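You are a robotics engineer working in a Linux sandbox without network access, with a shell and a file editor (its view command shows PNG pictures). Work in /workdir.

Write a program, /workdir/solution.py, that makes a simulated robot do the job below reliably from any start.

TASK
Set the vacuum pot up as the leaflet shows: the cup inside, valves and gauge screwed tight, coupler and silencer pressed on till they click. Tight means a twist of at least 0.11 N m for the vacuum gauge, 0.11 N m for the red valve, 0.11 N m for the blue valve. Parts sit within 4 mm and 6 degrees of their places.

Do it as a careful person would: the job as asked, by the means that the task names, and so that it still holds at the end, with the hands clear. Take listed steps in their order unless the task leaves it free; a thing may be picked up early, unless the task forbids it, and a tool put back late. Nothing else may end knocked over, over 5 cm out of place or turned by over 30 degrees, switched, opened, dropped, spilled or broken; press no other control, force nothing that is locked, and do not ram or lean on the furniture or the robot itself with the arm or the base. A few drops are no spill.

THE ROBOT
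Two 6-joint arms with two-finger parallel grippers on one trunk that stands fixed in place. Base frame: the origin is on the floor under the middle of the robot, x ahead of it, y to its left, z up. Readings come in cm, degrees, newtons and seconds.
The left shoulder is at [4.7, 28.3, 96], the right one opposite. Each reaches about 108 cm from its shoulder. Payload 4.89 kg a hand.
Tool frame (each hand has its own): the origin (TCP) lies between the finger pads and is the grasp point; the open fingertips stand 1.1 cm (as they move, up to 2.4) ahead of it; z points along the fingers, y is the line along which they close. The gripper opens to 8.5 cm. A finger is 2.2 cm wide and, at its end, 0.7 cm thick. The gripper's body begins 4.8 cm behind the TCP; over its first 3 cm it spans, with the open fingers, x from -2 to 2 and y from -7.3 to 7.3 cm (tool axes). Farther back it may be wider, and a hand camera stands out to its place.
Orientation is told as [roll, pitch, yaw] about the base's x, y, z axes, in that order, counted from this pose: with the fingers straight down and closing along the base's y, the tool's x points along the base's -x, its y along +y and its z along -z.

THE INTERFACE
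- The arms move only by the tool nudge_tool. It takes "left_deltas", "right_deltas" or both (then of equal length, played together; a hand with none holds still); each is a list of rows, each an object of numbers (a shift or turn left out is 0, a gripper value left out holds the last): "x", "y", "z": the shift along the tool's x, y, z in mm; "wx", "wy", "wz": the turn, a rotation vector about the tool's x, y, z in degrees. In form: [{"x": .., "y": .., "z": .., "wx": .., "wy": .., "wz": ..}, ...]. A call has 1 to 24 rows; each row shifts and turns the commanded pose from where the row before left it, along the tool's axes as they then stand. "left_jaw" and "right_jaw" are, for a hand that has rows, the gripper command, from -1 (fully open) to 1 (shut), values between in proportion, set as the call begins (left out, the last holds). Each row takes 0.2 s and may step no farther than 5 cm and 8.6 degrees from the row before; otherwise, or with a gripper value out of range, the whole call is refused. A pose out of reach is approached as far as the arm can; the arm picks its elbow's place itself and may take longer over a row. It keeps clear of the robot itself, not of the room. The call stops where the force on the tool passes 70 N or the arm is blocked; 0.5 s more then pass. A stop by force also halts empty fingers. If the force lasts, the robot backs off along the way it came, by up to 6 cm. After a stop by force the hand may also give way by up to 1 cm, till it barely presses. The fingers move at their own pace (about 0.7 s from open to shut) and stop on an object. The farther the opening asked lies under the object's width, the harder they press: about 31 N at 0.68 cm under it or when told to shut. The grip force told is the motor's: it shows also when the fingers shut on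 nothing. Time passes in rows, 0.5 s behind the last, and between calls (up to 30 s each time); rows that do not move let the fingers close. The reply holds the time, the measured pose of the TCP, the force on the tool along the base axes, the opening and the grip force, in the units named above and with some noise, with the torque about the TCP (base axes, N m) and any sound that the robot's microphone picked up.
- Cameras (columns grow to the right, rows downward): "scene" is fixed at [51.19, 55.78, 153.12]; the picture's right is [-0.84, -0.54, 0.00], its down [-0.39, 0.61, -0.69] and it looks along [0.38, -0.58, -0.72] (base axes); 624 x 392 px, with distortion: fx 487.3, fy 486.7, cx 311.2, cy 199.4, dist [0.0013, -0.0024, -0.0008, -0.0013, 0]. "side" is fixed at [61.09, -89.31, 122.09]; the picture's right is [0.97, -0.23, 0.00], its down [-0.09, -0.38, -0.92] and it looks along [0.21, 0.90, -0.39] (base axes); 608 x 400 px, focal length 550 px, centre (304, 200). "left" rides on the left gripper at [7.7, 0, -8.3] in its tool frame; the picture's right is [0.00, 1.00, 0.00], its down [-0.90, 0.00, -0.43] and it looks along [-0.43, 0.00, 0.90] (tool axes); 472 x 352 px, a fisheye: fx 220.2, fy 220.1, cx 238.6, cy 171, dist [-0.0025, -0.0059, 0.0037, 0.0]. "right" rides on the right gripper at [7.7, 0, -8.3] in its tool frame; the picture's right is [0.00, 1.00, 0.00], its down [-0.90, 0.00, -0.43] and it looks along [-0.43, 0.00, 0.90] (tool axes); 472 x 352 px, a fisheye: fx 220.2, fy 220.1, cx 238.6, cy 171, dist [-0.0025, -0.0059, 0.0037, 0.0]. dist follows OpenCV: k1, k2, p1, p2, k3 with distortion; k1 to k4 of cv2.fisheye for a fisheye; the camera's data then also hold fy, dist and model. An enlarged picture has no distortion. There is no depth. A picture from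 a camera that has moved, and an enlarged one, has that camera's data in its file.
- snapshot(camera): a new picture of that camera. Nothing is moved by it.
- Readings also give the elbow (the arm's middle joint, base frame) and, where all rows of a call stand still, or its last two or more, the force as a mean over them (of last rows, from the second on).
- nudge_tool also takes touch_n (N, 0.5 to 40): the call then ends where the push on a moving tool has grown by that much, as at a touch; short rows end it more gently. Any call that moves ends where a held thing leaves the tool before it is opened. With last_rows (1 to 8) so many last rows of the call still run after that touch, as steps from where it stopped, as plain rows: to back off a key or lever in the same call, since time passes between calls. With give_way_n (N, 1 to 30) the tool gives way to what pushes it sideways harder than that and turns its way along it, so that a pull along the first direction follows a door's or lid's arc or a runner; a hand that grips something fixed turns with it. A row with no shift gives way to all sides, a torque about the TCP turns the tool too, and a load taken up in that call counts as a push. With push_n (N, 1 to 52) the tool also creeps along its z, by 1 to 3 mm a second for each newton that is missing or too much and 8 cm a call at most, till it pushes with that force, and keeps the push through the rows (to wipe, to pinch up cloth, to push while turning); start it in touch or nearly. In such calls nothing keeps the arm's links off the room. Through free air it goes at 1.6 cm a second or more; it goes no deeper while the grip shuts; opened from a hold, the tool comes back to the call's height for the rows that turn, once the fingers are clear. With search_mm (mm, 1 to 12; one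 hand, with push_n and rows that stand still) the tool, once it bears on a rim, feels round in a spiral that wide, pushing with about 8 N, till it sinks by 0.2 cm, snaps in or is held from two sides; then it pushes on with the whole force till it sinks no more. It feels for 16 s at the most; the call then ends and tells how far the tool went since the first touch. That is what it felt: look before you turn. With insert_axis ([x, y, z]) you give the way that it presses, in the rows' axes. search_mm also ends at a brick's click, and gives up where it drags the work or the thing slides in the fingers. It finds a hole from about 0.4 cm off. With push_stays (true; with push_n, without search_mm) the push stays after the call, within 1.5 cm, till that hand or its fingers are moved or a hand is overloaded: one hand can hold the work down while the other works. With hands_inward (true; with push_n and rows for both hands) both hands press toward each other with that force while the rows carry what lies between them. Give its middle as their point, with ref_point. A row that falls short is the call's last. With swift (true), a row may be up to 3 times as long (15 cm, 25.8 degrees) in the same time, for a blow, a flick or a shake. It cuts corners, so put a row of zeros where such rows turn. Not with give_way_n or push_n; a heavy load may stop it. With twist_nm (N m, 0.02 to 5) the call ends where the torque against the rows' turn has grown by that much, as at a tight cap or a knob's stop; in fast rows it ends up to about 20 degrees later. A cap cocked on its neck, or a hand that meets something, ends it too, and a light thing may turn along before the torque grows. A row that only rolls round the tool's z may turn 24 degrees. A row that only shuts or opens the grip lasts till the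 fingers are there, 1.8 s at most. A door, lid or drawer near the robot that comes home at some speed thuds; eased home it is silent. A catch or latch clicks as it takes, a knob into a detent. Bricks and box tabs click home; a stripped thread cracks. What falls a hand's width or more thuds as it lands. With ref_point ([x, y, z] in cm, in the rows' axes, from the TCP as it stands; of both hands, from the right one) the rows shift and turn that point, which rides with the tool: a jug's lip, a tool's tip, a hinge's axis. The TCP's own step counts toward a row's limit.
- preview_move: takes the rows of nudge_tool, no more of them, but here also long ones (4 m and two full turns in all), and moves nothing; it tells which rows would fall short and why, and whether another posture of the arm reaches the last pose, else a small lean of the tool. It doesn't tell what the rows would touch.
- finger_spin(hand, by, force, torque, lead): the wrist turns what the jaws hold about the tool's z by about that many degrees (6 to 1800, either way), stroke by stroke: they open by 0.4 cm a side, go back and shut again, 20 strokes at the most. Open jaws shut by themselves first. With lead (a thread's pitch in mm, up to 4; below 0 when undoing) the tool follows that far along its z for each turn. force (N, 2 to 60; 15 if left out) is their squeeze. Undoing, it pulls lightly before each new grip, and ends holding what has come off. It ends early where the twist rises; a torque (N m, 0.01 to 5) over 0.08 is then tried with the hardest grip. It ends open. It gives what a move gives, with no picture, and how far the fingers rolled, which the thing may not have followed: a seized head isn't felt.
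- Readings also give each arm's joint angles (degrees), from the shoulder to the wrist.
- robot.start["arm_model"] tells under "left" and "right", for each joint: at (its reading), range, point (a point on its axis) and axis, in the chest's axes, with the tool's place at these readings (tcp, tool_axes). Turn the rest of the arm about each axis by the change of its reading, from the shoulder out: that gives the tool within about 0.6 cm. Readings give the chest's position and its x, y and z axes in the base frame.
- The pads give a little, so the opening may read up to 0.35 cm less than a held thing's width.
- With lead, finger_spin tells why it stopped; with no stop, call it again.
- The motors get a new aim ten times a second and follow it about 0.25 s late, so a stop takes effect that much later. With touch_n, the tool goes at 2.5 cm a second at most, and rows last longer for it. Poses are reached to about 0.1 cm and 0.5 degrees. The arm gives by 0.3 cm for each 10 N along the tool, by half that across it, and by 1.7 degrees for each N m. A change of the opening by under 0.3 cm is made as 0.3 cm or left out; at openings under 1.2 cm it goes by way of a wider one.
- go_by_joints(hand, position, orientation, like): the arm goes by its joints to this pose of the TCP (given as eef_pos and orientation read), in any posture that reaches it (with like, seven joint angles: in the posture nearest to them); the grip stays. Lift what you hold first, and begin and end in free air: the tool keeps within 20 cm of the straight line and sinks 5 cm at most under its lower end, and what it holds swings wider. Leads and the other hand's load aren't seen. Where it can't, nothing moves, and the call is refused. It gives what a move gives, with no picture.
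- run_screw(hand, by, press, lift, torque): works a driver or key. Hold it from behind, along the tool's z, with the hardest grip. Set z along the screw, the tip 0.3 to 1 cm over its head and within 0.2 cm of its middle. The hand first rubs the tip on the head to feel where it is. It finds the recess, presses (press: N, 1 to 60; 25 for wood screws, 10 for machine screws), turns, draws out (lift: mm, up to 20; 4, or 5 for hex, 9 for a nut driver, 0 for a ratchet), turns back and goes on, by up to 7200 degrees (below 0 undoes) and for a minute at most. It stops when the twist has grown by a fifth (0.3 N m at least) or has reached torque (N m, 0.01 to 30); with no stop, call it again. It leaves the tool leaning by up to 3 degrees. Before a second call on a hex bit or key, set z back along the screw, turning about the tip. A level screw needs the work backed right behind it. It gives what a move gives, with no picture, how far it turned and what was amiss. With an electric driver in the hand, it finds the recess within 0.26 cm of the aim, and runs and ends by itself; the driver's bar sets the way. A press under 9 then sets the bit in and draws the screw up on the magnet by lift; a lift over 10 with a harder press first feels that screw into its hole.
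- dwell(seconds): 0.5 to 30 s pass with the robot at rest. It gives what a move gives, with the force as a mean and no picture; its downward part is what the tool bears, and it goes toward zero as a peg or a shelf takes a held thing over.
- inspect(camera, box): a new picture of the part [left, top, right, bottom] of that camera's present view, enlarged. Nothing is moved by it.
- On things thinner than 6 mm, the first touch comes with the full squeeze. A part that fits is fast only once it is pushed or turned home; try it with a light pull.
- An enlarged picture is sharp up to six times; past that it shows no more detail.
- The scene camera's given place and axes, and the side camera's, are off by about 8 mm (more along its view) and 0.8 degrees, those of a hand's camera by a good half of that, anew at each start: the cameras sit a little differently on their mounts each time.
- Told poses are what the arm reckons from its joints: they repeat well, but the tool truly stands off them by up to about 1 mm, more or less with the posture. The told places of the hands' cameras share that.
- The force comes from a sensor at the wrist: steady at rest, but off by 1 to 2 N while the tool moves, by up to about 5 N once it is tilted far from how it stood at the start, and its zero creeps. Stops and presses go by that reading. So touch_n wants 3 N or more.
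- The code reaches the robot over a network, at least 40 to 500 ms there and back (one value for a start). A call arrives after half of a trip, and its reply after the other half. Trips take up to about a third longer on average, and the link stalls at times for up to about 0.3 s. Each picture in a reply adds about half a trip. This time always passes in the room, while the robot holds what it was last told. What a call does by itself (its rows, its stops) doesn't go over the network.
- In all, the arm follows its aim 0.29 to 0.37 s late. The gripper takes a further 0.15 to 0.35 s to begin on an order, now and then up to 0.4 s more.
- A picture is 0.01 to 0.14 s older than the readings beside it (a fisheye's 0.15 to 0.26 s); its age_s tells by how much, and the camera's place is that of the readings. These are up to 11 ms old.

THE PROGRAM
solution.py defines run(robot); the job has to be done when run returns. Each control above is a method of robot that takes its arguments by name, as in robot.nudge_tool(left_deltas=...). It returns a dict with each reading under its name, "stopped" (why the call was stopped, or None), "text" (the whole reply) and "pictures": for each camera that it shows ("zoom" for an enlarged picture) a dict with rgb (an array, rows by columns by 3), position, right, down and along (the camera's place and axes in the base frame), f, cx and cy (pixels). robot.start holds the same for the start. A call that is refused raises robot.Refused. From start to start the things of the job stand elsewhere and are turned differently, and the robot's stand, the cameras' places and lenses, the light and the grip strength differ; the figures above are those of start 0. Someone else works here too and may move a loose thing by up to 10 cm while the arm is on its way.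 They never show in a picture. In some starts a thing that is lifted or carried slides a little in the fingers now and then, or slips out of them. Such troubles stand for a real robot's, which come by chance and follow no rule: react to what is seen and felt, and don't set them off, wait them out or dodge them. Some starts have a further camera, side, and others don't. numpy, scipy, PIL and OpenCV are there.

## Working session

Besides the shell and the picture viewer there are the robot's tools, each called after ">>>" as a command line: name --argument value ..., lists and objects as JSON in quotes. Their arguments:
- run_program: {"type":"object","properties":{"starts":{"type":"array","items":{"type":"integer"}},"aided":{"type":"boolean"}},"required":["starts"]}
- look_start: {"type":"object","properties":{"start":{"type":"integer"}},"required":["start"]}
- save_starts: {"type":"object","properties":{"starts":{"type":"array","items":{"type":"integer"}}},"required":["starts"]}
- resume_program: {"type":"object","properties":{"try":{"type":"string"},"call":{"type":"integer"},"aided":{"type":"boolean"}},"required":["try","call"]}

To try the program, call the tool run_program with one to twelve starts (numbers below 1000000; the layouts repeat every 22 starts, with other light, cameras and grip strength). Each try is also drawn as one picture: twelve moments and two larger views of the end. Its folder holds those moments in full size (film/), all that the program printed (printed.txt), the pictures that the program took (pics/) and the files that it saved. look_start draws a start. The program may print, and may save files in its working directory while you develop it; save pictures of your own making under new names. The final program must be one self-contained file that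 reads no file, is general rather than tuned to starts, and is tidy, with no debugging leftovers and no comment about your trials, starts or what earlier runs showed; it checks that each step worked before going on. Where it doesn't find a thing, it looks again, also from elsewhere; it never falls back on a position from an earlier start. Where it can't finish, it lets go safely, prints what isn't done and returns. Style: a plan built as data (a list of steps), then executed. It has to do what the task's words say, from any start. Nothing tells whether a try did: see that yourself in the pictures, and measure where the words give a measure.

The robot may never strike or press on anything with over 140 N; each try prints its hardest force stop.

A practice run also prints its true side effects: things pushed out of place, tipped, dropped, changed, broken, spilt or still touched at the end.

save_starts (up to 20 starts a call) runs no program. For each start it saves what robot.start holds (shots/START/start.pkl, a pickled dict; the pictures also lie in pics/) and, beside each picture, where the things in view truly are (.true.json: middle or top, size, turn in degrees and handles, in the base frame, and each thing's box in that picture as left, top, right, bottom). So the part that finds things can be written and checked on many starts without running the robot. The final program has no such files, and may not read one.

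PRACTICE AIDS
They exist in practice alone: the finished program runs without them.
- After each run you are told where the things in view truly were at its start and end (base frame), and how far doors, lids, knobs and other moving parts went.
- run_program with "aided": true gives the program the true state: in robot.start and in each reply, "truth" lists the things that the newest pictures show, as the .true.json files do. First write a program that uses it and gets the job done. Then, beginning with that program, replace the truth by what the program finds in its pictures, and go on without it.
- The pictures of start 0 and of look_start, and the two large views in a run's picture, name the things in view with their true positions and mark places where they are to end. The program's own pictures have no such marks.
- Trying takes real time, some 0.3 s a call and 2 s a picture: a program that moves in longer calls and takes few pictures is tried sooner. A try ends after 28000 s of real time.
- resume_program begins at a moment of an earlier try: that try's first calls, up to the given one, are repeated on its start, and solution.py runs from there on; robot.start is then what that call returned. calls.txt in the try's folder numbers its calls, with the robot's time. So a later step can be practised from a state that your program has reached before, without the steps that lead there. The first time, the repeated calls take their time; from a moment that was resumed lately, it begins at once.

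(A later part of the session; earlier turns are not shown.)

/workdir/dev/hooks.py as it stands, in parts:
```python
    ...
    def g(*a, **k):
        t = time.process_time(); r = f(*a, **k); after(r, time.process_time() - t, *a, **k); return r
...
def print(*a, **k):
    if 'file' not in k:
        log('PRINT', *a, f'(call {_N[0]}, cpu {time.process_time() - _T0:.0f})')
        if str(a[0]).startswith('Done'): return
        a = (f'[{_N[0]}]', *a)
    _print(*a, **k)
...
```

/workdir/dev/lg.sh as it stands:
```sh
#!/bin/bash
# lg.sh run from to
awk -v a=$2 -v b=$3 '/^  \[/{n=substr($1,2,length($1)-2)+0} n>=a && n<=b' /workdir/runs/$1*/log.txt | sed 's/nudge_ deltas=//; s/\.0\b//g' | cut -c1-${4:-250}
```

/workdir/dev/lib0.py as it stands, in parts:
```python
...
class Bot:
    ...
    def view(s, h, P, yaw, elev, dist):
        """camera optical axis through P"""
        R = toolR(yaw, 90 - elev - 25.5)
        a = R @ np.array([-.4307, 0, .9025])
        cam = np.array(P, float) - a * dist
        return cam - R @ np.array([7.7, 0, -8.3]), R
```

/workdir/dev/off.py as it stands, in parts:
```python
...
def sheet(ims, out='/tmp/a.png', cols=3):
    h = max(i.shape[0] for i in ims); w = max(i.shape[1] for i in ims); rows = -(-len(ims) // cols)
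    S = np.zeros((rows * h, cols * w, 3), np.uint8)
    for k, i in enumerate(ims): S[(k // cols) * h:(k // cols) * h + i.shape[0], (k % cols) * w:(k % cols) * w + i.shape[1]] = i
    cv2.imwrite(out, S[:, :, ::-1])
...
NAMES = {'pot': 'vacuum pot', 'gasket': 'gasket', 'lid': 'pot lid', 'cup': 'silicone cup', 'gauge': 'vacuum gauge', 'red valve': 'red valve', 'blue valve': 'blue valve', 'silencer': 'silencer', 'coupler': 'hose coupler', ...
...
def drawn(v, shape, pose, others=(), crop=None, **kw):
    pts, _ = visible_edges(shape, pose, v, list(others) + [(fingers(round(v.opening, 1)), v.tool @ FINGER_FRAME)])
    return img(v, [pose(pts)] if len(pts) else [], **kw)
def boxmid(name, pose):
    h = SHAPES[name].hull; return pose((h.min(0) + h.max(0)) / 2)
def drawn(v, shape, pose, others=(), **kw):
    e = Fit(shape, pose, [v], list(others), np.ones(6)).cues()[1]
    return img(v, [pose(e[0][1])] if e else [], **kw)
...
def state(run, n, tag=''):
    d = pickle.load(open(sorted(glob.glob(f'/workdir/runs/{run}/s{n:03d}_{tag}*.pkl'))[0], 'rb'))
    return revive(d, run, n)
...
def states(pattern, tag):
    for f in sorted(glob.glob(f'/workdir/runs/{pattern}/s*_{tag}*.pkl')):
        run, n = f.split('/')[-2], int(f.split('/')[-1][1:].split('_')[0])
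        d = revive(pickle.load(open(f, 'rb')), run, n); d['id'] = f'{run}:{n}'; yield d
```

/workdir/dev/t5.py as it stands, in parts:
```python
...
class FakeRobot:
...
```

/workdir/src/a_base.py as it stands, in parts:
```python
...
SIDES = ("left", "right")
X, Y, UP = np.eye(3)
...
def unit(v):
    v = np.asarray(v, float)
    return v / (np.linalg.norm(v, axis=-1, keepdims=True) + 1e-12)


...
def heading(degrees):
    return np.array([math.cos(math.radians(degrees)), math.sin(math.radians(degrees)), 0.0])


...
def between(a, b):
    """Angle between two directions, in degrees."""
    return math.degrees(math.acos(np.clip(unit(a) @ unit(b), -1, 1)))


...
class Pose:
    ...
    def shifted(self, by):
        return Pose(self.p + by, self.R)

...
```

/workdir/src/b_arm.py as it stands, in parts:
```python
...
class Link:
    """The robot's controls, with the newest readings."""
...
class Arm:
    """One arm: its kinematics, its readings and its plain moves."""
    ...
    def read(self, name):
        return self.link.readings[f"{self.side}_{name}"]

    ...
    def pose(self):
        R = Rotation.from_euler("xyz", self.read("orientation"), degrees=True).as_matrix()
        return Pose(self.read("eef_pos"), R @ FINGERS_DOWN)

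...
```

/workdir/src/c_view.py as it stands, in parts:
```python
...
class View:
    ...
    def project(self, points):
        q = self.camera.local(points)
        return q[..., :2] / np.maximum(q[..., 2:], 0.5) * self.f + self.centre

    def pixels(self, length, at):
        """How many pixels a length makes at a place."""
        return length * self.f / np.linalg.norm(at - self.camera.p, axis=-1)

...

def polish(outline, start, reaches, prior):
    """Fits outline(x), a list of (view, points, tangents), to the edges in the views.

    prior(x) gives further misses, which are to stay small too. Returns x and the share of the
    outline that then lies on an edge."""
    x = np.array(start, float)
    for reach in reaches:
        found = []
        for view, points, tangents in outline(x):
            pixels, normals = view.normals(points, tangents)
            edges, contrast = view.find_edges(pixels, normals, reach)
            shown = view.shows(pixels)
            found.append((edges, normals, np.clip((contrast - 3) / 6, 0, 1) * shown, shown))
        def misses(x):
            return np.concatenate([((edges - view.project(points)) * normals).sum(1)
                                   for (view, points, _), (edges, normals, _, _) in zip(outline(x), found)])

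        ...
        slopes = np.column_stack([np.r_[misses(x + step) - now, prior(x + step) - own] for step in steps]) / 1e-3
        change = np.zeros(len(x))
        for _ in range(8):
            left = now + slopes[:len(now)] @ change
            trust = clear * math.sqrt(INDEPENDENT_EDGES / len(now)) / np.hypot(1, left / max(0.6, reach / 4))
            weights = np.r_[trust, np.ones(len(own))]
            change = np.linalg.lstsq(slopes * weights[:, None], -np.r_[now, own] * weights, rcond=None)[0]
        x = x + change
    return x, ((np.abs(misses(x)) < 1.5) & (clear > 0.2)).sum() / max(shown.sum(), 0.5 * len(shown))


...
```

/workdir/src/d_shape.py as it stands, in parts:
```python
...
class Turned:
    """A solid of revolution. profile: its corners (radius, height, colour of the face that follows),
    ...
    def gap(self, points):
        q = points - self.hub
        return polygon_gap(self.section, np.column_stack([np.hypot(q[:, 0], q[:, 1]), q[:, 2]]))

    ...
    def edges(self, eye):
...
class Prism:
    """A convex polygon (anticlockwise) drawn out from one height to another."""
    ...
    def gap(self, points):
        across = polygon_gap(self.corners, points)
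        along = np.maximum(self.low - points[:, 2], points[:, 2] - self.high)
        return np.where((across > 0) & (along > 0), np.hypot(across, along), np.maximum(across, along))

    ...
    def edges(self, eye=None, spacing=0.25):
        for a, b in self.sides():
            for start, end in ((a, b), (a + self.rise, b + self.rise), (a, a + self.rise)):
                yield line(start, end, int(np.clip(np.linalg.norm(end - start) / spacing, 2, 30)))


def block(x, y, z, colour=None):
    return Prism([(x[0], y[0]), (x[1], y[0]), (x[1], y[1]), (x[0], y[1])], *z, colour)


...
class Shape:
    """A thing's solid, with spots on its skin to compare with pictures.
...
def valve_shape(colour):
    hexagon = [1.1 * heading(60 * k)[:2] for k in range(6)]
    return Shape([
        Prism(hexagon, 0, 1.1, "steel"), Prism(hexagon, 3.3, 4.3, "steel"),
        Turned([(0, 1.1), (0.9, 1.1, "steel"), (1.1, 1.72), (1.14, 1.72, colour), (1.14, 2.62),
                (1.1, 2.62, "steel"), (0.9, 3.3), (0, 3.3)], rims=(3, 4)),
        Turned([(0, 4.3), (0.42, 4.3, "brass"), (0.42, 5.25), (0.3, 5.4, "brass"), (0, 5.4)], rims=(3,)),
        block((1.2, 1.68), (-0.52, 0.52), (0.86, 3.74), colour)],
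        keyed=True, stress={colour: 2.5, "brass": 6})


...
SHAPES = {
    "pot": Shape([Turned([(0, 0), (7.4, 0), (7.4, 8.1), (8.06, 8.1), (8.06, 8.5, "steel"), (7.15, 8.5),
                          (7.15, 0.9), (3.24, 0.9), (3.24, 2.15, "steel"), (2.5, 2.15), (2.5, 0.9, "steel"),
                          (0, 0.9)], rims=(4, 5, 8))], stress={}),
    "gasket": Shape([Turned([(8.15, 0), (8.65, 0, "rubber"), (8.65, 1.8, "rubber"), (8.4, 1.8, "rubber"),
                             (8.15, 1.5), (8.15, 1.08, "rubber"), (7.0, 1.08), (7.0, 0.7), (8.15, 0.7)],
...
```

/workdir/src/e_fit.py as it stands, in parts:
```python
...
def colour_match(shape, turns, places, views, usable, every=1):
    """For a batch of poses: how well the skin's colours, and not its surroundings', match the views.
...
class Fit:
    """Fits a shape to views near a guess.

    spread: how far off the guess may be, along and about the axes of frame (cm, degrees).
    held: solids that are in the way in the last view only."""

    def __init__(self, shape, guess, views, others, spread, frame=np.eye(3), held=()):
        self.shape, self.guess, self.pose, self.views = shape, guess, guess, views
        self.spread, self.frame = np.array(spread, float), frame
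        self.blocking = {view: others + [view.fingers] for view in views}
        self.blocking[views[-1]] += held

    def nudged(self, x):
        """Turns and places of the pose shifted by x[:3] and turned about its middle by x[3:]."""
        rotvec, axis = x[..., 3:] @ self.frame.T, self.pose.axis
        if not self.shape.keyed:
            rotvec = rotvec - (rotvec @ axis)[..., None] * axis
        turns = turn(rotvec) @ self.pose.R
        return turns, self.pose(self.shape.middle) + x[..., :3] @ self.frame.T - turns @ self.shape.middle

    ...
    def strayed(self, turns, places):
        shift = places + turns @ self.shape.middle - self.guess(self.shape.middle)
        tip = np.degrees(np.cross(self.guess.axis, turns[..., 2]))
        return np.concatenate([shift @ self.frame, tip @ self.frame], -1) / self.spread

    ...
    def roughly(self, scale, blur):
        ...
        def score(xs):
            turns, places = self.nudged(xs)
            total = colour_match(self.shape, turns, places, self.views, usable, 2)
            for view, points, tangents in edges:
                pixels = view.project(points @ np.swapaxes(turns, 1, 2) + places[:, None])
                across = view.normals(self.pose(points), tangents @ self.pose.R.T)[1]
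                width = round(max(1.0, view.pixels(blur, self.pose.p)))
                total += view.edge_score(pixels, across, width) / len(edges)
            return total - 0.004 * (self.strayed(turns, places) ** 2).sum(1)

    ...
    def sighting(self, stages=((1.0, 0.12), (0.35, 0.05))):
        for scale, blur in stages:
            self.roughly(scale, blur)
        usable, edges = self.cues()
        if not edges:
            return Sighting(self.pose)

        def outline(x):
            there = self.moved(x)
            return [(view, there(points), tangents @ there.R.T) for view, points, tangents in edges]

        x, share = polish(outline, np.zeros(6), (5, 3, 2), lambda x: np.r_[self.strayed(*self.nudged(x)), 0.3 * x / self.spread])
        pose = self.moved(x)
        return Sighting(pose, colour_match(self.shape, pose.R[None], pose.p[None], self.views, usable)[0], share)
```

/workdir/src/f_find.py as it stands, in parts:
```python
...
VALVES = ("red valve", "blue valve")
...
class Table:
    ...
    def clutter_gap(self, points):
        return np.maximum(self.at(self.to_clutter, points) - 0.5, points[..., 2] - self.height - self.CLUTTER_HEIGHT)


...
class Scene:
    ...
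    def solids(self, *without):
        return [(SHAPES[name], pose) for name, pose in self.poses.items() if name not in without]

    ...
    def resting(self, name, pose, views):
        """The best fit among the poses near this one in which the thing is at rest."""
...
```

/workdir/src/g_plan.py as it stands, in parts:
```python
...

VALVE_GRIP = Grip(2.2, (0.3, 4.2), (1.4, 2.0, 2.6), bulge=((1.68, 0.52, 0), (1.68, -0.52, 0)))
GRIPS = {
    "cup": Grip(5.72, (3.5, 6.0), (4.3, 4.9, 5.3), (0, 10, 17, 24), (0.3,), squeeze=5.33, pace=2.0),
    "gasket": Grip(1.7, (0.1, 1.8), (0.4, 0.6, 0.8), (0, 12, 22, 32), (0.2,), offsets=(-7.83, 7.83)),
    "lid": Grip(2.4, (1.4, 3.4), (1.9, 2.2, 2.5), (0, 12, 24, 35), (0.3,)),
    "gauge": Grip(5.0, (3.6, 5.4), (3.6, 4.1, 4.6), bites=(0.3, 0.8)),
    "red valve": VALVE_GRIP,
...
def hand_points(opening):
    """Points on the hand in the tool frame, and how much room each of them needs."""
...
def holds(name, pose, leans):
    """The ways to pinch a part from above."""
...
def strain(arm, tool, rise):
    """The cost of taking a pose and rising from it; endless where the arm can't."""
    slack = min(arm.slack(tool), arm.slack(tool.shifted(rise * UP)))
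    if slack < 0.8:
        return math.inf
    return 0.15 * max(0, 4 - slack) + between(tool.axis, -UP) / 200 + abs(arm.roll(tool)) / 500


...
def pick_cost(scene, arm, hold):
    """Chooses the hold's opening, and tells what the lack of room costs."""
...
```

View /tmp/a.png

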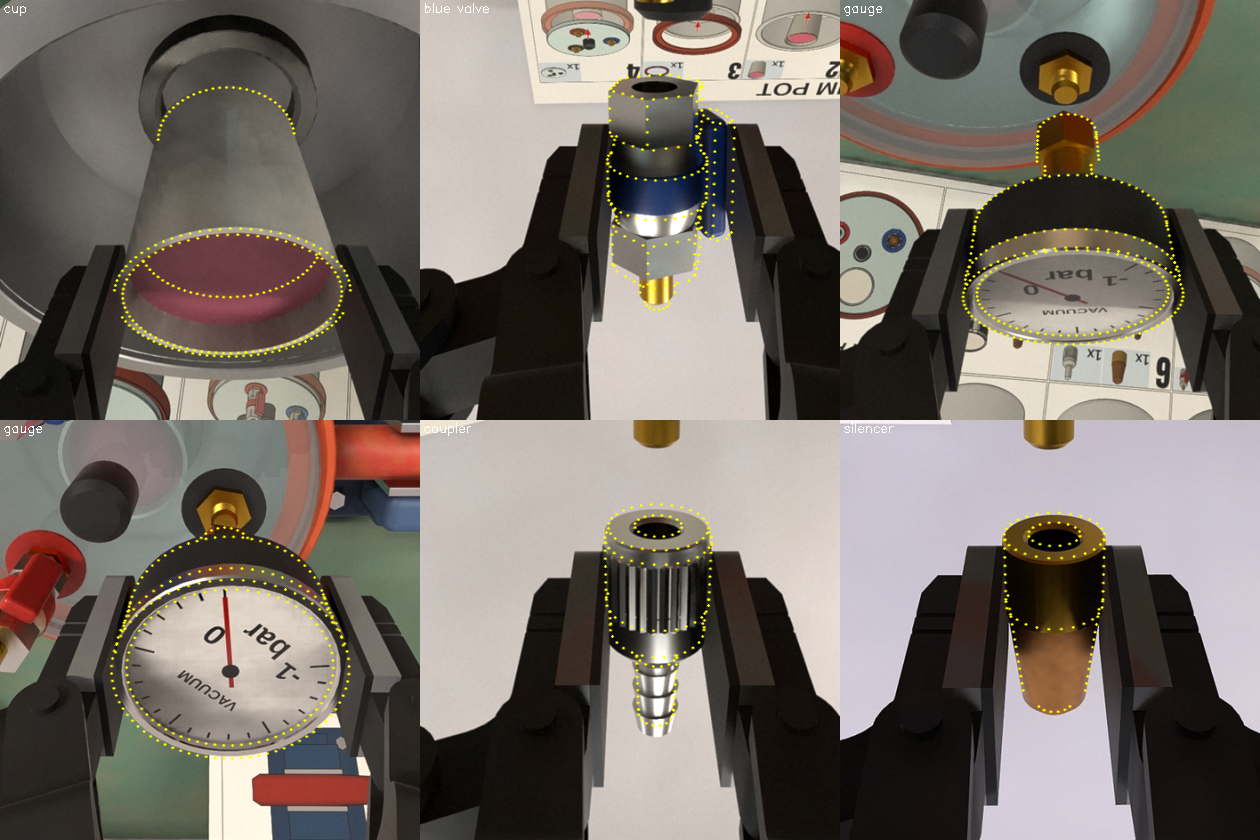

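```bash
cd /workdir && python - <<'EOF'
s=open('src/e_fit.py').read()
s=s.replace('''    held: solids that are in the way in the last view only."""

    def __init__(self, shape, guess, views, others, spread, frame=np.eye(3), held=()):
        self.shape, self.guess, self.pose, self.views = shape, guess, guess, views
        self.spread, self.frame = np.array(spread, float), frame
''','''    held: solids that are in the way in the last view only. hues: what colours count beside edges."""

    def __init__(self, shape, guess, views, others, spread, frame=np.eye(3), held=(), hues=1.0):
        self.shape, self.guess, self.pose, self.views = shape, guess, guess, views
        self.spread, self.frame, self.hues = np.array(spread, float), frame, hues
''')
s=s.replace("total = colour_match(self.shape, turns, places, self.views, usable, 2)","total = self.hues and self.hues * colour_match(self.shape, turns, places, self.views, usable, 2)")
open('src/e_fit.py','w').write(s)
EOF
cat > dev/t8.py <<'EOF'
from off import *
rng=np.random.default_rng(0)
for d in states(sys.argv[1],'inhand'):
    name=d['name']; v=d['V'][0]; g=d['guess']; t=d['truth'][NAMES[name]]; c=np.array(t['centre'])
    e0=boxmid(name,g)-c
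    if np.linalg.norm(e0)>.25 or abs(between(g.axis,UP)-t['tilt'])>3.5: continue
    tool=v.tool; ray=unit(g(SHAPES[name].middle)-v.camera.p); y=tool.R[:,1]; ray=unit(ray-y*(ray@y)); u=np.cross(ray,y)
    out=[]
    for k in range(3):
        s=0*UP if k==0 else unit(-UP+(k-1)*2*tool.axis)*rng.uniform(.4,.8); s-=y*(s@y)
        f=Fit(SHAPES[name],g.shifted(-s),[v],d['scene'].solids(name),(.4,.04,.4,1,3,1),tool.R,hues=0).sighting()
        e=boxmid(name,f.pose)-boxmid(name,g)
        out.append('r%5.2f u%5.2f t%2.0f o%.2f'%(e@ray,e@u,between(f.pose.axis,g.axis),f.outline))
    print(d['id'][4:].ljust(11),name[:6].ljust(6),'true r%5.2f u%5.2f |'%(-e0@ray,-e0@u),' | '.join(out),flush=True)
EOF
cd dev; export OMP_NUM_THREADS=1; python t8.py '019*' | sort -k2,2
```

```text
start0:63   cup    true r 0.02 u-0.16 | r-0.04 u-0.04 t 0 o0.71 | r-0.05 u-0.04 t 0 o0.71 | r-0.05 u-0.04 t 0 o0.71
start1:65   cup    true r 0.13 u-0.21 | r 0.01 u-0.06 t 0 o0.73 | r 0.01 u-0.06 t 0 o0.73 | r 0.01 u-0.06 t 0 o0.73
start4:63   cup    true r 0.04 u-0.15 | r 0.01 u-0.05 t 0 o0.74 | r 0.01 u-0.05 t 0 o0.74 | r 0.01 u-0.05 t 0 o0.74
start5:95   cup    true r-0.16 u 0.06 | r-0.23 u 0.13 t 0 o0.79 | r-0.24 u 0.13 t 0 o0.79 | r-0.24 u 0.13 t 0 o0.79
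start0:93   gasket true r 0.07 u-0.00 | r 0.06 u-0.17 t 0 o0.93 | r 0.05 u-0.15 t 0 o0.94 | r 0.06 u-0.16 t 0 o0.94
start1:95   gasket true r-0.00 u-0.02 | r-0.03 u-0.06 t 0 o0.96 | r-0.05 u-0.04 t 1 o0.96 | r-0.05 u-0.04 t 0 o0.96
start4:93   gasket true r 0.00 u-0.07 | r-0.08 u-0.14 t 0 o0.87 | r-0.10 u-0.13 t 0 o0.88 | r-0.10 u-0.13 t 0 o0.89
start0:256  blue v true r 0.07 u-0.07 | r 0.46 u-0.09 t 0 o0.65 | r 0.48 u-0.08 t 0 o0.63 | r 0.42 u-0.06 t 1 o0.62
start1:179  blue v true r 0.11 u-0.04 | r 0.10 u 0.05 t 1 o0.59 | r 0.06 u 0.05 t 0 o0.59 | r 0.04 u 0.05 t 0 o0.58
start1:295  blue v true r 0.14 u-0.04 | r 0.36 u 0.08 t 0 o0.61 | r 0.07 u 0.00 t 0 o0.53 | r 0.05 u 0.00 t 0 o0.53
start1:402  blue v true r 0.05 u 0.08 | r 0.29 u 0.03 t 1 o0.59 | r 0.29 u 0.03 t 1 o0.58 | r 0.26 u 0.03 t 1 o0.61
start4:374  blue v true r 0.16 u-0.02 | r 0.39 u-0.01 t 1 o0.60 | r 0.41 u-0.01 t 0 o0.60 | r 0.36 u-0.00 t 1 o0.62
start5:249  blue v true r 0.11 u 0.06 | r 0.28 u 0.08 t 0 o0.61 | r 0.33 u 0.10 t 1 o0.59 | r 0.27 u 0.08 t 0 o0.58
start5:251  blue v true r-0.18 u-0.02 | r-0.05 u-0.01 t 1 o0.61 | r-0.01 u 0.00 t 0 o0.57 | r-0.11 u-0.01 t 1 o0.59
start0:448  couple true r 0.04 u-0.08 | r-0.17 u-0.11 t 2 o0.64 | r-0.21 u-0.10 t 2 o0.61 | r-0.22 u-0.10 t 2 o0.64
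start0:495  couple true r 0.12 u-0.06 | r 0.15 u 0.01 t 2 o0.67 | r 0.17 u 0.01 t 2 o0.67 | r 0.15 u 0.01 t 2 o0.69
start0:607  couple true r 0.10 u-0.09 | r 0.19 u-0.00 t 2 o0.70 | r 0.17 u-0.00 t 2 o0.69 | r 0.14 u-0.00 t 2 o0.71
start5:125  gasket true r 0.01 u 0.05 | r-0.01 u-0.00 t 0 o0.90 | r-0.03 u 0.01 t 0 o0.90 | r-0.03 u 0.02 t 0 o0.90
start0:305  gauge  true r 0.08 u-0.18 | r-0.04 u-0.02 t 0 o0.67 | r-0.04 u-0.02 t 0 o0.66 | r-0.04 u-0.02 t 0 o0.66
start1:354  gauge  true r 0.11 u-0.09 | r-0.17 u 0.05 t 0 o0.68 | r-0.18 u 0.05 t 0 o0.69 | r-0.19 u 0.05 t 0 o0.69
start5:299  gauge  true r 0.09 u-0.13 | r-0.06 u-0.07 t 0 o0.76 | r-0.07 u-0.07 t 0 o0.75 | r-0.07 u-0.07 t 0 o0.74
start0:122  lid    true r 0.02 u-0.09 | r 0.07 u-0.02 t 0 o0.83 | r 0.06 u-0.02 t 0 o0.84 | r 0.05 u-0.02 t 0 o0.84
start0:128  lid    true r-0.04 u-0.05 | r 0.01 u-0.01 t 0 o0.84 | r-0.01 u-0.01 t 0 o0.83 | r-0.01 u-0.01 t 0 o0.85
start1:124  lid    true r 0.08 u-0.17 | r 0.07 u-0.06 t 1 o0.82 | r 0.04 u-0.05 t 1 o0.82 | r 0.03 u-0.05 t 1 o0.83
start1:130  lid    true r 0.04 u-0.08 | r 0.01 u-0.01 t 1 o0.81 | r-0.05 u-0.00 t 1 o0.82 | r-0.04 u-0.01 t 1 o0.82
start4:122  lid    true r 0.06 u-0.05 | r 0.09 u-0.02 t 0 o0.85 | r 0.08 u-0.02 t 0 o0.86 | r 0.07 u-0.01 t 0 o0.86
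start4:128  lid    true r-0.02 u-0.07 | r 0.03 u-0.02 t 0 o0.88 | r 0.02 u-0.01 t 0 o0.88 | r 0.02 u-0.01 t 0 o0.89
start4:134  lid    true r-0.08 u 0.00 | r-0.00 u 0.01 t 0 o0.88 | r-0.01 u 0.03 t 0 o0.86 | r-0.00 u 0.02 t 0 o0.87
start4:261  lid    true r-0.06 u 0.00 | r 0.02 u 0.00 t 0 o0.87 | r 0.01 u 0.01 t 0 o0.87 | r 0.01 u 0.00 t 0 o0.88
start4:267  lid    true r-0.02 u 0.01 | r 0.00 u 0.03 t 0 o0.86 | r-0.01 u 0.03 t 0 o0.85 | r-0.02 u 0.03 t 0 o0.85
start4:273  lid    true r-0.05 u-0.04 | r-0.01 u 0.01 t 0 o0.85 | r-0.02 u 0.01 t 0 o0.84 | r-0.03 u 0.01 t 0 o0.84
start4:278  lid    true r-0.08 u-0.03 | r 0.02 u-0.02 t 0 o0.88 | r 0.01 u-0.02 t 0 o0.88 | r 0.01 u-0.02 t 0 o0.87
start4:324  lid    true r 0.01 u-0.01 | r 0.03 u 0.01 t 0 o0.88 | r 0.01 u 0.02 t 0 o0.86 | r-0.01 u 0.01 t 0 o0.84
start5:154  lid    true r-0.05 u-0.05 | r-0.06 u 0.03 t 0 o0.71 | r-0.09 u 0.03 t 0 o0.71 | r-0.11 u 0.03 t 1 o0.72
start0:211  red va true r 0.11 u-0.09 | r-0.10 u 0.09 t 1 o0.49 | r-0.14 u 0.09 t 1 o0.50 | r-0.20 u 0.08 t 0 o0.49
start0:353  red va true r 0.10 u 0.06 | r 0.52 u 0.05 t 0 o0.60 | r 0.49 u 0.05 t 0 o0.58 | r 0.48 u 0.05 t 0 o0.55
start1:223  red va true r 0.04 u 0.01 | r 0.21 u 0.05 t 1 o0.60 | r 0.21 u 0.06 t 1 o0.61 | r 0.16 u 0.06 t 0 o0.63
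start4:450  red va true r 0.18 u-0.01 | r 0.50 u 0.03 t 2 o0.56 | r 0.50 u 0.03 t 2 o0.55 | r 0.45 u 0.03 t 2 o0.55
start4:452  red va true r-0.20 u-0.04 | r 0.08 u 0.00 t 0 o0.56 | r 0.08 u 0.00 t 0 o0.55 | r 0.06 u 0.00 t 0 o0.53
start5:204  red va true r 0.03 u 0.02 | r 0.14 u-0.01 t 0 o0.58 | r 0.14 u-0.01 t 0 o0.56 | r 0.05 u 0.01 t 0 o0.56
start0:546  silenc true r-0.05 u 0.01 | r 0.01 u 0.06 t 1 o0.78 | r 0.02 u 0.06 t 1 o0.77 | r-0.00 u 0.06 t 1 o0.78
start1:450  silenc true r-0.06 u-0.01 | r-0.24 u 0.08 t 2 o0.76 | r-0.20 u 0.08 t 2 o0.77 | r-0.25 u 0.08 t 2 o0.74
```

```bash
cd /workdir/dev && cat > x.py <<'EOF'
from off import *
ims=[]
for run,n in (('019_start0',353),('019_start4',374),('019_start1',223)):
    d=state(run,n,'inhand'); v=d['V'][0]; g=d['guess']; name=d['name']
    g=g.shifted(np.array(d['truth'][NAMES[name]]['centre'])-boxmid(name,g))
    im=drawn(v,SHAPES[name],g,sc=2.4*420/v.size[0],label=name); c=((v.project(boxmid(name,g)))*2.4*420/v.size[0]).astype(int)
    ims.append(im[c[1]-330:c[1]+330,c[0]-210:c[0]+210]); print(v.opening)
sheet(ims)
EOF
python x.py
```

```text
2.85
2.81
2.79
```

View /tmp/a.png

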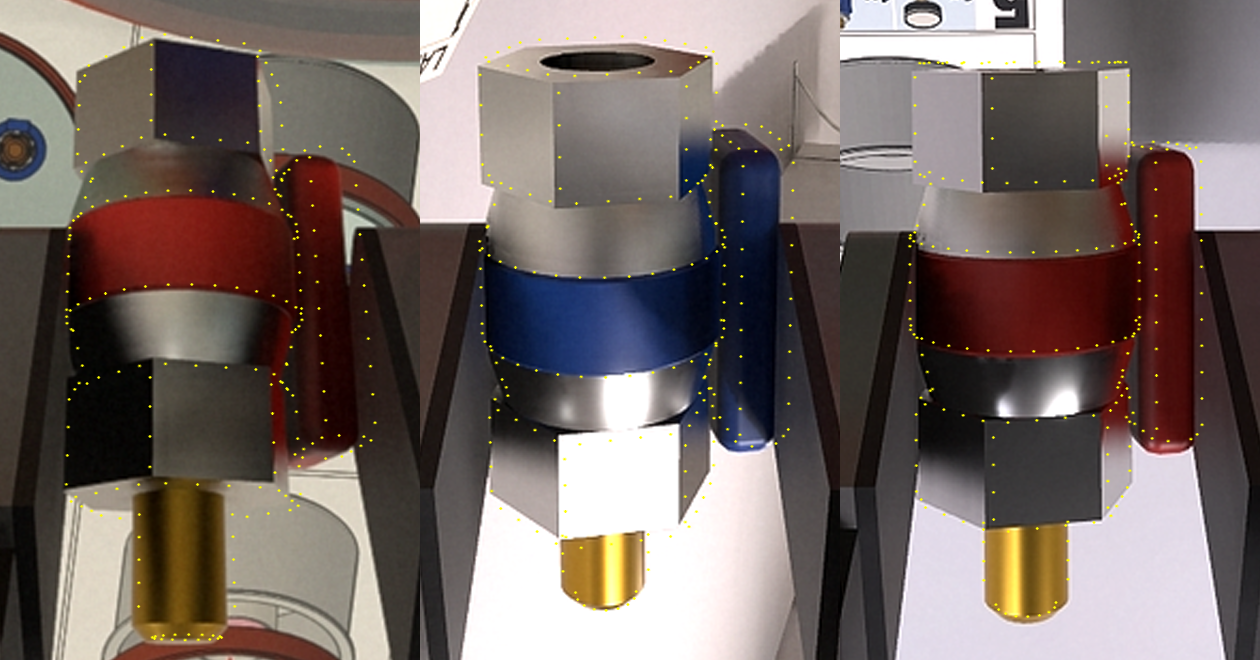

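```bash
cd /workdir/dev && cat > x.py <<'EOF'
from off import *
D=[d for d in states('019*','inhand') if d['name'] in VALVES]
def vs(colour,hr=1.1,br=1.14,lev=(1.2,1.68,.52,.86,3.74),nr=.42,b=(1.72,2.62)):
    hexagon = [hr * heading(60 * k)[:2] for k in range(6)]
    return Shape([Prism(hexagon, 0, 1.1, "steel"), Prism(hexagon, 3.3, 4.3, "steel"),
        Turned([(0, 1.1), (0.9, 1.1, "steel"), (br-.04, b[0]), (br, b[0], colour), (br, b[1]),(br-.04, b[1], "steel"), (0.9, 3.3), (0, 3.3)], rims=(3, 4)),
        Turned([(0, 4.3), (nr, 4.3, "brass"), (nr, 5.25), (0.3, 5.4, "brass"), (0, 5.4)], rims=(3,)),
        block(lev[:2], (-lev[2], lev[2]), lev[3:], colour)],keyed=True, stress={colour: 2.5, "brass": 6})
for kw in (dict(),dict(lev=(1.14,1.6,.48,.9,3.78)),dict(lev=(1.14,1.6,.48,.9,3.78),hr=1.08,br=1.12,nr=.4),dict(lev=(1.14,1.62,.45,.9,3.8),hr=1.08,br=1.13,nr=.4,b=(1.75,2.65))):
  S=vs('red',**kw); R=[]
  for d in D:
    name=d['name']; v=d['V'][0]; g=d['guess']; e0=boxmid(name,g)-np.array(d['truth'][NAMES[name]]['centre'])
    tool=v.tool; ray=unit(g(S.middle)-v.camera.p)
    f=Fit(S,g,[v],d['scene'].solids(name),(.4,.04,.4,1,3,1),tool.R,hues=0).sighting()
    R.append(((f.pose(S.middle)-g(S.middle)+e0)@ray,f.outline))
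  R=np.array(R); print(kw,R.mean(0),R.std(0),flush=True)
EOF
python x.py
```

```text
{} [0.238 0.585] [0.178 0.036]
{'lev': (1.14, 1.6, 0.48, 0.9, 3.78)} [0.154 0.625] [0.209 0.062]
{'lev': (1.14, 1.6, 0.48, 0.9, 3.78), 'hr': 1.08, 'br': 1.12, 'nr': 0.4} [0.087 0.621] [0.198 0.068]
{'lev': (1.14, 1.62, 0.45, 0.9, 3.8), 'hr': 1.08, 'br': 1.13, 'nr': 0.4, 'b': (1.75, 2.65)} [0.135 0.603] [0.202 0.055]
```

```bash
cd /workdir/dev && cat > x.py <<'EOF'
from t5 import *
link=Link(FakeRobot(0)); arms=[Arm(link,s) for s in SIDES]
ims=[]
for pat,k in (('019_start1',0),('019_start4',-1),('019_start5',-1)):
    d=[d for d in states(pat,'plan') if d['name']=='gauge'][k]; sc=d['scene']; P=sc.poses['gauge']
    print(d['id'],P.p,P.axis,d['truth']['vacuum gauge'])
    C=Counter()
    for h in holds('gauge',P,GRIPS['gauge'].leans):
        t=P@h.tool
        for arm in arms:
            if strain(arm,t,2.5)==math.inf: C['reach']+=1; continue
            pts=t(hand_points(round(h.width,1))[0])
            if pts[:,2].min()<74.12: C['table']+=1; continue
            if pick_cost(sc,arm,h)==math.inf:
                pts=t(hand_points(round(h.width+.7,1))[0]); g={k:gap(pts,[(SHAPES[k],p)]).min() for k,p in sc.poses.items()}; g['clutter']=sc.table.clutter_gap(pts).min()
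                C['hit '+min(g,key=g.get)]+=1; continue
            C['ok']+=1
    print(dict(C))
    table=sc.table; im=np.zeros((180,280,3),np.uint8); im[table.to_edge>0]=80; im[table.bare>0]=(0,160,0); im[table.to_clutter==0]=(200,0,0); ims.append(cv2.resize(im[::-1,::-1],None,fx=1.5,fy=1.5))
sheet(ims)
EOF
python x.py
```

```text
019_start1:261 [115.135  40.024  74.876] [-0.928 -0.004  0.374] {'name': 'vacuum gauge', 'centre': [70.9, 10.6, 75.9], 'size': [5.0, 5.0, 5.4], 'yaw': 174.0, 'tilt': 68, 'foot_top_z': [71.8, 80.0], 'n': 261}
{'hit clutter': 24, 'reach': 480}
019_start4:920 [74.062 -2.424 79.416] [-0.002 -0.001 -1.   ] {'name': 'vacuum gauge', 'centre': [74.1, -2.4, 76.7], 'size': [5.0, 5.0, 5.4], 'yaw': -47.0, 'tilt': 180, 'foot_top_z': [74.0, 79.4], 'n': 920}
{}
019_start5:452 [113.098  47.46   74.855] [-0.802 -0.465  0.376] {'name': 'vacuum gauge', 'centre': [35.0, 23.9, 1.9], 'size': [5.0, 5.0, 5.4], 'yaw': 45.0, 'tilt': 66, 'foot_top_z': [-2.3, 6.1], 'n': 452}
{'hit red valve': 26, 'reach': 467, 'hit gasket': 5, 'hit lid': 1, 'hit gauge': 5}
```

View /tmp/a.png

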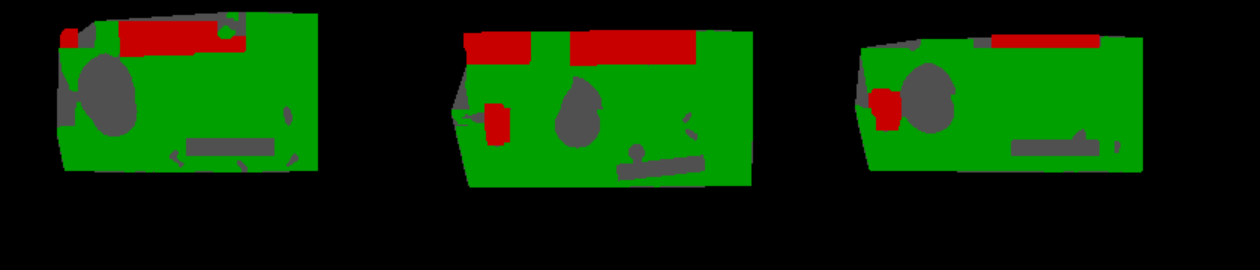

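```bash
cd /workdir && grep -E 'SEARCH gauge|EXAMINE gauge' runs/019_start1/log.txt | cut -c1-130 | head -8; grep -E 'SEARCH (coupler|silencer)' runs/019_start1/log.txt | cut -c1-130 | head -4; dev/lg.sh 019_start4 172 183 170 | grep -v 'SEARCH'; grep -E 'SEARCH (lid|gasket)' runs/019_start4/log.txt | cut -c1-130 | head -10;  dev/lg.sh 019_start4 214 219 170 | grep -v 'SEARCH'; dev/lg.sh 019_start5 48 54 170;  grep -E 'SEARCH cup' runs/019_start5/log.txt | cut -c1-130
```

```text
SEARCH gauge [110.1   41.55  76.12] t56 ERR [39.2  30.95  0.22] dt-12 0.70+0.41 8s
SEARCH gauge [109.27  18.52  75.91] t68 ERR [38.37  7.92  0.01] dt-0 0.83+0.36 7s
SEARCH gauge [112.61  40.01  75.89] t68 ERR [41.71 29.41 -0.01] dt0 0.80+0.41 7s
SEARCH gauge [70.95 10.7  75.92] t68 ERR [0.05 0.1  0.02] dt-0 0.52+0.73 7s
SEARCH gauge [70.97 10.7  75.93] t68 ERR [0.07 0.1  0.03] dt-0 0.59+0.68 7s
EXAMINE gauge [70.96 10.67 75.96] t68 ERR [0.06 0.07 0.06] dt-0 0.35+0.67 moved 0.05 v341 v343
EXAMINE gauge [90.78 29.06 87.72] t0 ERR [-0.02  0.06  0.12] dt0 0.64+0.84 moved 0.11 v363 v366
EXAMINE gauge [90.78 29.07 87.43] t0 ERR [0.08 0.07 0.13] dt0 0.63+0.83 moved 0.13 v379 v382
SEARCH silencer [ 69.61 -10.8   74.74] t98 ERR [ 0.21 -0.   -0.06] dt-0 0.73+0.85 1s
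SEARCH coupler [ 71.8  -28.39  76.22] t0 ERR [ 1.1  -0.89  1.22] dt-90 0.71+0.68 2s
SEARCH silencer [ 69.65 -10.78  74.76] t98 ERR [ 0.25  0.02 -0.04] dt-0 0.76+0.89 0s
SEARCH coupler [ 71.72 -28.05  76.01] t12 ERR [ 1.02 -0.55  1.01] dt-78 0.68+0.69 1s
  [173] 340.5 R nudge_ right=1 jaw=0.15 [77.94, -34.3, 91.07] [-0.3, -14.7, 6.2] F [0, 0.4, 0.4] M [-0.07, 0.03, 0] w 3.57 0 | 
  [174] 342.2 R nudge_ right=5 [84.96, -33.1, 82.26] [-0.1, -12, -14.8] F [-0.5, -0.3, 0.8] M [0.03, -0.06, 0.02] w 3.57 0 | 
CONFIRM lid [ 86.23 -33.47  75.91] t0 ERR [ 0.03 -0.07  0.11] dt0 v175
  [176] 344.8 R nudge_ right=3 [85.32, -33.13, 80.87] [-0.1, -12, -15.3] F [-0.1, 0.1, 0.4] M [-0.04, 0, -0.01] w 3.57 0.1 | 
  [177] 347.2 R nudge_ right=8 touch_n=5 [85.8, -33.43, 78.33] [-0.1, -11.9, -14.8] F [-0.4, -0.2, 0.8] M [0.03, -0.02, 0] w 3.57 0.1 | 
  [178] 348.7 R nudge_ right=1 jaw=1 [85.8, -33.42, 78.34] [-0.1, -11.9, -14.8] F [-0.6, -0.3, 0.7] M [0.06, -0.13, 0] w 2.35 44.7 | 
  [179] 349.9 R nudge_ right=2 [85.8, -33.43, 78.34] [-0.1, -11.9, -14.8] F [0.2, -0.2, 1] M [-0.21, 0.05, -0.01] w 2.35 45.1 | 
  [180] 351.6 R nudge_ right=5 [85.83, -33.41, 80.83] [-0.1, -11.9, -14.8] F [0.3, 0.3, -3.8] M [-0.05, 0.08, -0.02] w 2.35 44.9 | 
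  [181] 353.3 R nudge_ right=17 [85.83, -33.06, 92.7] [-0.1, -12.1, -14.3] F [-0.1, -0.3, 0.2] M [0.03, -0.01, -0.01] w 0 36.6 | stopped in row 5 (right hand): the held t
TROUBLE the lid slipped out of the fingers @ check_load<move<travel<insert<<genexpr><seat
PRINT Trouble with the lid in the gasket: the lid slipped out of the fingers. (call 181, cpu 91)
  [182] 355.9 R nudge_ right=9 [69, -14.03, 104.03] [0.2, 0, 0.1] F [0.1, -0.3, 0.5] M [0.05, 0.03, -0.01] w 0 35.8 | 
  [183] 357.9 R nudge_ right=1 jaw=-1 [69.01, -14.04, 104.02] [0.2, 0, 0.1] F [0, 0, 0] M [0, 0, 0] w 8.53 0.1 | 
SEARCH gasket [89.   17.25 74.91] t0 ERR [-0.1  -0.05  0.01] dt0 0.75+0.90 2s
SEARCH lid [ 86.38 -33.51  75.82] t0 ERR [ 0.18 -0.01  0.02] dt0 0.65+0.92 3s
SEARCH gasket [88.67 -4.85 82.82] t0 ERR [ 0.07 -0.05  0.12] dt0 0.74+0.93 1s
SEARCH lid [ 86.4  -33.46  75.8 ] t0 ERR [ 0.2  -0.06 -0.  ] dt0 0.64+0.90 1s
SEARCH gasket [88.4  -4.72 82.8 ] t0 ERR [-0.2   0.08  0.1 ] dt0 0.62+0.69 6s
SEARCH lid [ 86.26 -33.37  75.8 ] t0 ERR [ 0.16 -0.07  0.  ] dt0 0.62+0.94 0s
SEARCH gasket [88.7  -4.88 82.79] t0 ERR [ 0.1  -0.08  0.09] dt0 0.70+0.67 1s
SEARCH lid [ 86.33 -33.39  75.79] t0 ERR [ 0.23 -0.09 -0.01] dt0 0.64+0.91 1s
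SEARCH gasket [88.65 -4.86 82.83] t0 ERR [ 0.05 -0.06  0.13] dt0 0.74+0.95 1s
SEARCH lid [ 86.21 -33.48  75.79] t0 ERR [ 0.11 -0.08 -0.01] dt0 0.64+0.90 1s
  [214] 410.5 R nudge_ right=3 [85.15, -33.13, 80.81] [0, -12.1, -15.2] F [0.1, -0.4, 0.7] M [0.04, 0.05, 0.05] w 3.65 0.1 | 
  [215] 412.9 R nudge_ right=8 touch_n=5 [85.66, -33.25, 78.43] [-0.1, -12.1, -14.7] F [-0.2, -0.2, 0.6] M [0.02, 0.01, 0.02] w 3.65 0.1 | 
  [216] 414.4 R nudge_ right=1 jaw=1 [85.65, -33.24, 78.44] [0, -12.1, -14.7] F [0.4, 0.4, 0.5] M [-0.1, 0, 0.04] w 2.35 44.6 | 
  [217] 415.6 R nudge_ right=2 [85.65, -33.25, 78.44] [0, -12.1, -14.7] F [-1.2, 0.4, 1.4] M [0.03, 0.15, 0] w 2.35 44.7 | 
  [218] 417.2 R nudge_ right=5 [85.69, -33.2, 80.93] [-0.1, -12.1, -14.7] F [0, -0.2, 0.4] M [0.01, -0.01, 0.01] w 0 36.2 | stopped in row 5 (right hand): the held thing 
TROUBLE the lid slipped out of the fingers @ check_load<move<pick<seat<run<run
PRINT Trouble with the lid in the gasket: the lid slipped out of the fingers. (call 218, cpu 109)
  [219] 418.9 R nudge_ right=5 [84.89, -32.98, 84.86] [-0.1, -12.1, -14.7] F [-0.2, -0.1, 0.1] M [-0.01, 0, 0] w 0 35.6 | 
  [48] 103.9 L nudge_ left=11 [72.29, 29.22, 87.05] [-0.1, -14.2, -88.8] F [0.3, 0.2, -0.6] M [-0.07, 0.06, 0] w 8.53 0 | 
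  [50] 107.4 L nudge_ left=12 [68.5, 26.3, 86.97] [-0.1, -14.2, -14.7] F [-0.2, 1.1, -0.3] M [-0.17, -0.01, 0] w 8.53 0 | 
EXAMINE cup [72.3  25.31 77.07] t0 ERR [0.   0.01 0.07] dt0 0.90+0.84 moved 0.11 v049 v051
PLAN cup left cost 1.78 chord 0.9 w 5.7 open 6.9 tilt 23/24 roll 13/0 slack 34.5/3.4 room 0.60/0.38 [-0.66  0.18  6.83] to [97.    3.52 74.86] 6s
  [52] 116.4 L nudge_ left=1 jaw=-0.63 [68.5, 26.3, 86.96] [-0.1, -14.2, -14.2] F [0.2, 1.4, -0.5] M [-0.2, 0.05, -0.03] w 6.91 0 | 
  [53] 118 L nudge_ left=4 [70.08, 25.97, 84.53] [0, -24.1, -14.7] F [-0.3, 1.1, -0.7] M [-0.17, -0.03, -0.02] w 6.91 0.2 | 
TROUBLE the cup has moved @ confirm<pick<seat<run<run
PRINT Trouble with the cup in the pot: the cup has moved. (call 54, cpu 50)
SEARCH cup [72.36 25.29 76.97] t0 ERR [ 0.06 -0.01 -0.03] dt0 0.95+0.90 2s
SEARCH cup [75.67 29.86 76.95] t0 ERR [ 0.07  0.06 -0.05] dt0 0.97+0.82 2s
```

```bash
cd /workdir && python - <<'EOF'
import re
def sub(f,a,b,n=1):
    s=open(f).read(); assert s.count(a)>=1,(f,a); open(f,'w').write(s.replace(a,b) if n==0 else s.replace(a,b,n))
# shapes
sub('src/d_shape.py','hexagon = [1.1 * heading','hexagon = [1.08 * heading')
sub('src/d_shape.py','''(1.1, 1.72), (1.14, 1.72, colour), (1.14, 2.62),
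                (1.1, 2.62, "steel")''','''(1.08, 1.72), (1.12, 1.72, colour), (1.12, 2.62),
                (1.08, 2.62, "steel")''')
sub('src/d_shape.py','(0.42, 4.3, "brass"), (0.42, 5.25)','(0.4, 4.3, "brass"), (0.4, 5.25)')
sub('src/d_shape.py','block((1.2, 1.68), (-0.52, 0.52), (0.86, 3.74), colour)','block((1.14, 1.6), (-0.48, 0.48), (0.9, 3.78), colour)')
sub('src/g_plan.py','bulge=((1.68, 0.52, 0), (1.68, -0.52, 0))','bulge=((1.66, 0.45, 0), (1.66, -0.45, 0))')
# outline tolerance
sub('src/c_view.py','''    return x, ((np.abs(misses(x)) < 1.5) & (clear > 0.2))''','''    close = np.concatenate([np.maximum(1.5, view.pixels(tolerance, points)) for view, points, _ in outline(x)])
    return x, ((np.abs(misses(x)) < close) & (clear > 0.2))''')
sub('src/c_view.py','def polish(outline, start, reaches, prior):','def polish(outline, start, reaches, prior, tolerance=0.0):')
sub('src/c_view.py','''outline that then lies on an edge."""''','''outline that then lies on an edge, within the tolerance (cm)."""''')
sub('src/e_fit.py','''        x, share = polish(outline, np.zeros(6), (5, 3, 2), lambda x: np.r_[self.strayed(*self.nudged(x)), 0.3 * x / self.spread])
''','''        def prior(x):
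            return np.r_[self.strayed(*self.nudged(x)), 0.3 * x / self.spread]

        x, share = polish(outline, np.zeros(6), (5, 4, 3), prior, 0.06)
''')
EOF
cat > dev/t9.py <<'EOF'
from off import *
import collections
R=collections.defaultdict(list)
for d in states(sys.argv[1],'examine'):
    name=d['name']; t=d['truth'][NAMES[name]]; c=np.array(t['centre']); sc=d['scene']
    if np.linalg.norm(boxmid(name,d['guess'])-c)>.8 or abs(t['tilt']-90)%90 not in (0,8,68,22): continue
    row=[]
    for z in (.08,.02):
        RESTING=(.5,.5,z,.7,.7,8)
        s=sc.resting(name,d['guess'],d['V']); e=boxmid(name,s.pose)-c
        row+=[e[0],e[1],e[2],np.hypot(*e[:2])]
    R[name+('*' if name in sc.mounted else '')].append(row+[s.colour,s.outline])
for k,v in sorted(R.items()): v=np.array(v); print(k.ljust(11),len(v),v.mean(0).round(2),'max',v[:,[3,7]].max(0).round(2),'min',v[:,-2:].min(0).round(2),v[:,-2:].sum(1).min().round(2))
EOF
cd dev; export OMP_NUM_THREADS=1; python t9.py '019*'
```

```text
blue valve  6 [ 0.02 -0.    0.1   0.06  0.02 -0.    0.1   0.06  0.6   0.76] max [0.11 0.11] min [0.54 0.69] 1.32
blue valve* 17 [-0.06 -0.04  0.04  0.11 -0.06 -0.04  0.04  0.11  0.5   0.72] max [0.52 0.52] min [0.34 0.5 ] 0.84
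coupler     1 [ 0.16 -0.09  0.04  0.18  0.16 -0.09  0.04  0.18  0.55  0.86] max [0.18 0.18] min [0.55 0.86] 1.41
coupler*    1 [ 0.06 -0.02  0.06  0.07  0.06 -0.02  0.06  0.07  0.4   0.87] max [0.07 0.07] min [0.4  0.87] 1.27
cup         5 [0.06 0.01 0.12 0.07 0.06 0.01 0.12 0.07 0.87 0.85] max [0.11 0.11] min [0.8  0.84] 1.65
cup*        4 [0.04 0.01 0.14 0.04 0.04 0.01 0.14 0.04 0.86 0.81] max [0.07 0.07] min [0.79 0.78] 1.6
gasket      4 [-0.06 -0.01  0.03  0.07 -0.06 -0.01  0.03  0.07  0.65  0.83] max [0.08 0.08] min [0.63 0.82] 1.45
gasket*     12 [ 0.02 -0.02  0.07  0.07  0.02 -0.02  0.07  0.07  0.67  0.79] max [0.11 0.11] min [0.63 0.69] 1.37
gauge       4 [0.04 0.01 0.13 0.09 0.04 0.01 0.13 0.09 0.57 0.92] max [0.14 0.14] min [0.36 0.78] 1.14
gauge*      4 [0.03 0.01 0.17 0.07 0.03 0.01 0.17 0.07 0.58 0.95] max [0.11 0.11] min [0.48 0.94] 1.43
lid         8 [ 0.02 -0.05  0.09  0.07  0.02 -0.05  0.09  0.07  0.62  0.83] max [0.11 0.11] min [0.59 0.79] 1.41
lid*        55 [ 0.01 -0.01  0.03  0.06  0.01 -0.01  0.03  0.06  0.64  0.87] max [0.13 0.13] min [0.56 0.78] 1.38
pot*        9 [0.02 0.01 0.02 0.07 0.02 0.01 0.02 0.07 0.95 0.94] max [0.15 0.15] min [0.9 0.9] 1.84
red valve   4 [ 0.11 -0.01  0.05  0.15  0.11 -0.01  0.05  0.15  0.63  0.67] max [0.38 0.38] min [0.6  0.45] 1.14
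red valve*  15 [ 0.03 -0.02  0.06  0.05  0.03 -0.02  0.06  0.05  0.47  0.78] max [0.1 0.1] min [0.35 0.69] 1.13
silencer    5 [ 0.11 -0.01  0.07  0.13  0.11 -0.01  0.07  0.13  0.8   0.85] max [0.16 0.16] min [0.77 0.77] 1.55
silencer*   2 [ 0.06 -0.04  0.1   0.08  0.06 -0.04  0.1   0.08  0.66  0.87] max [0.11 0.11] min [0.64 0.87] 1.51
```

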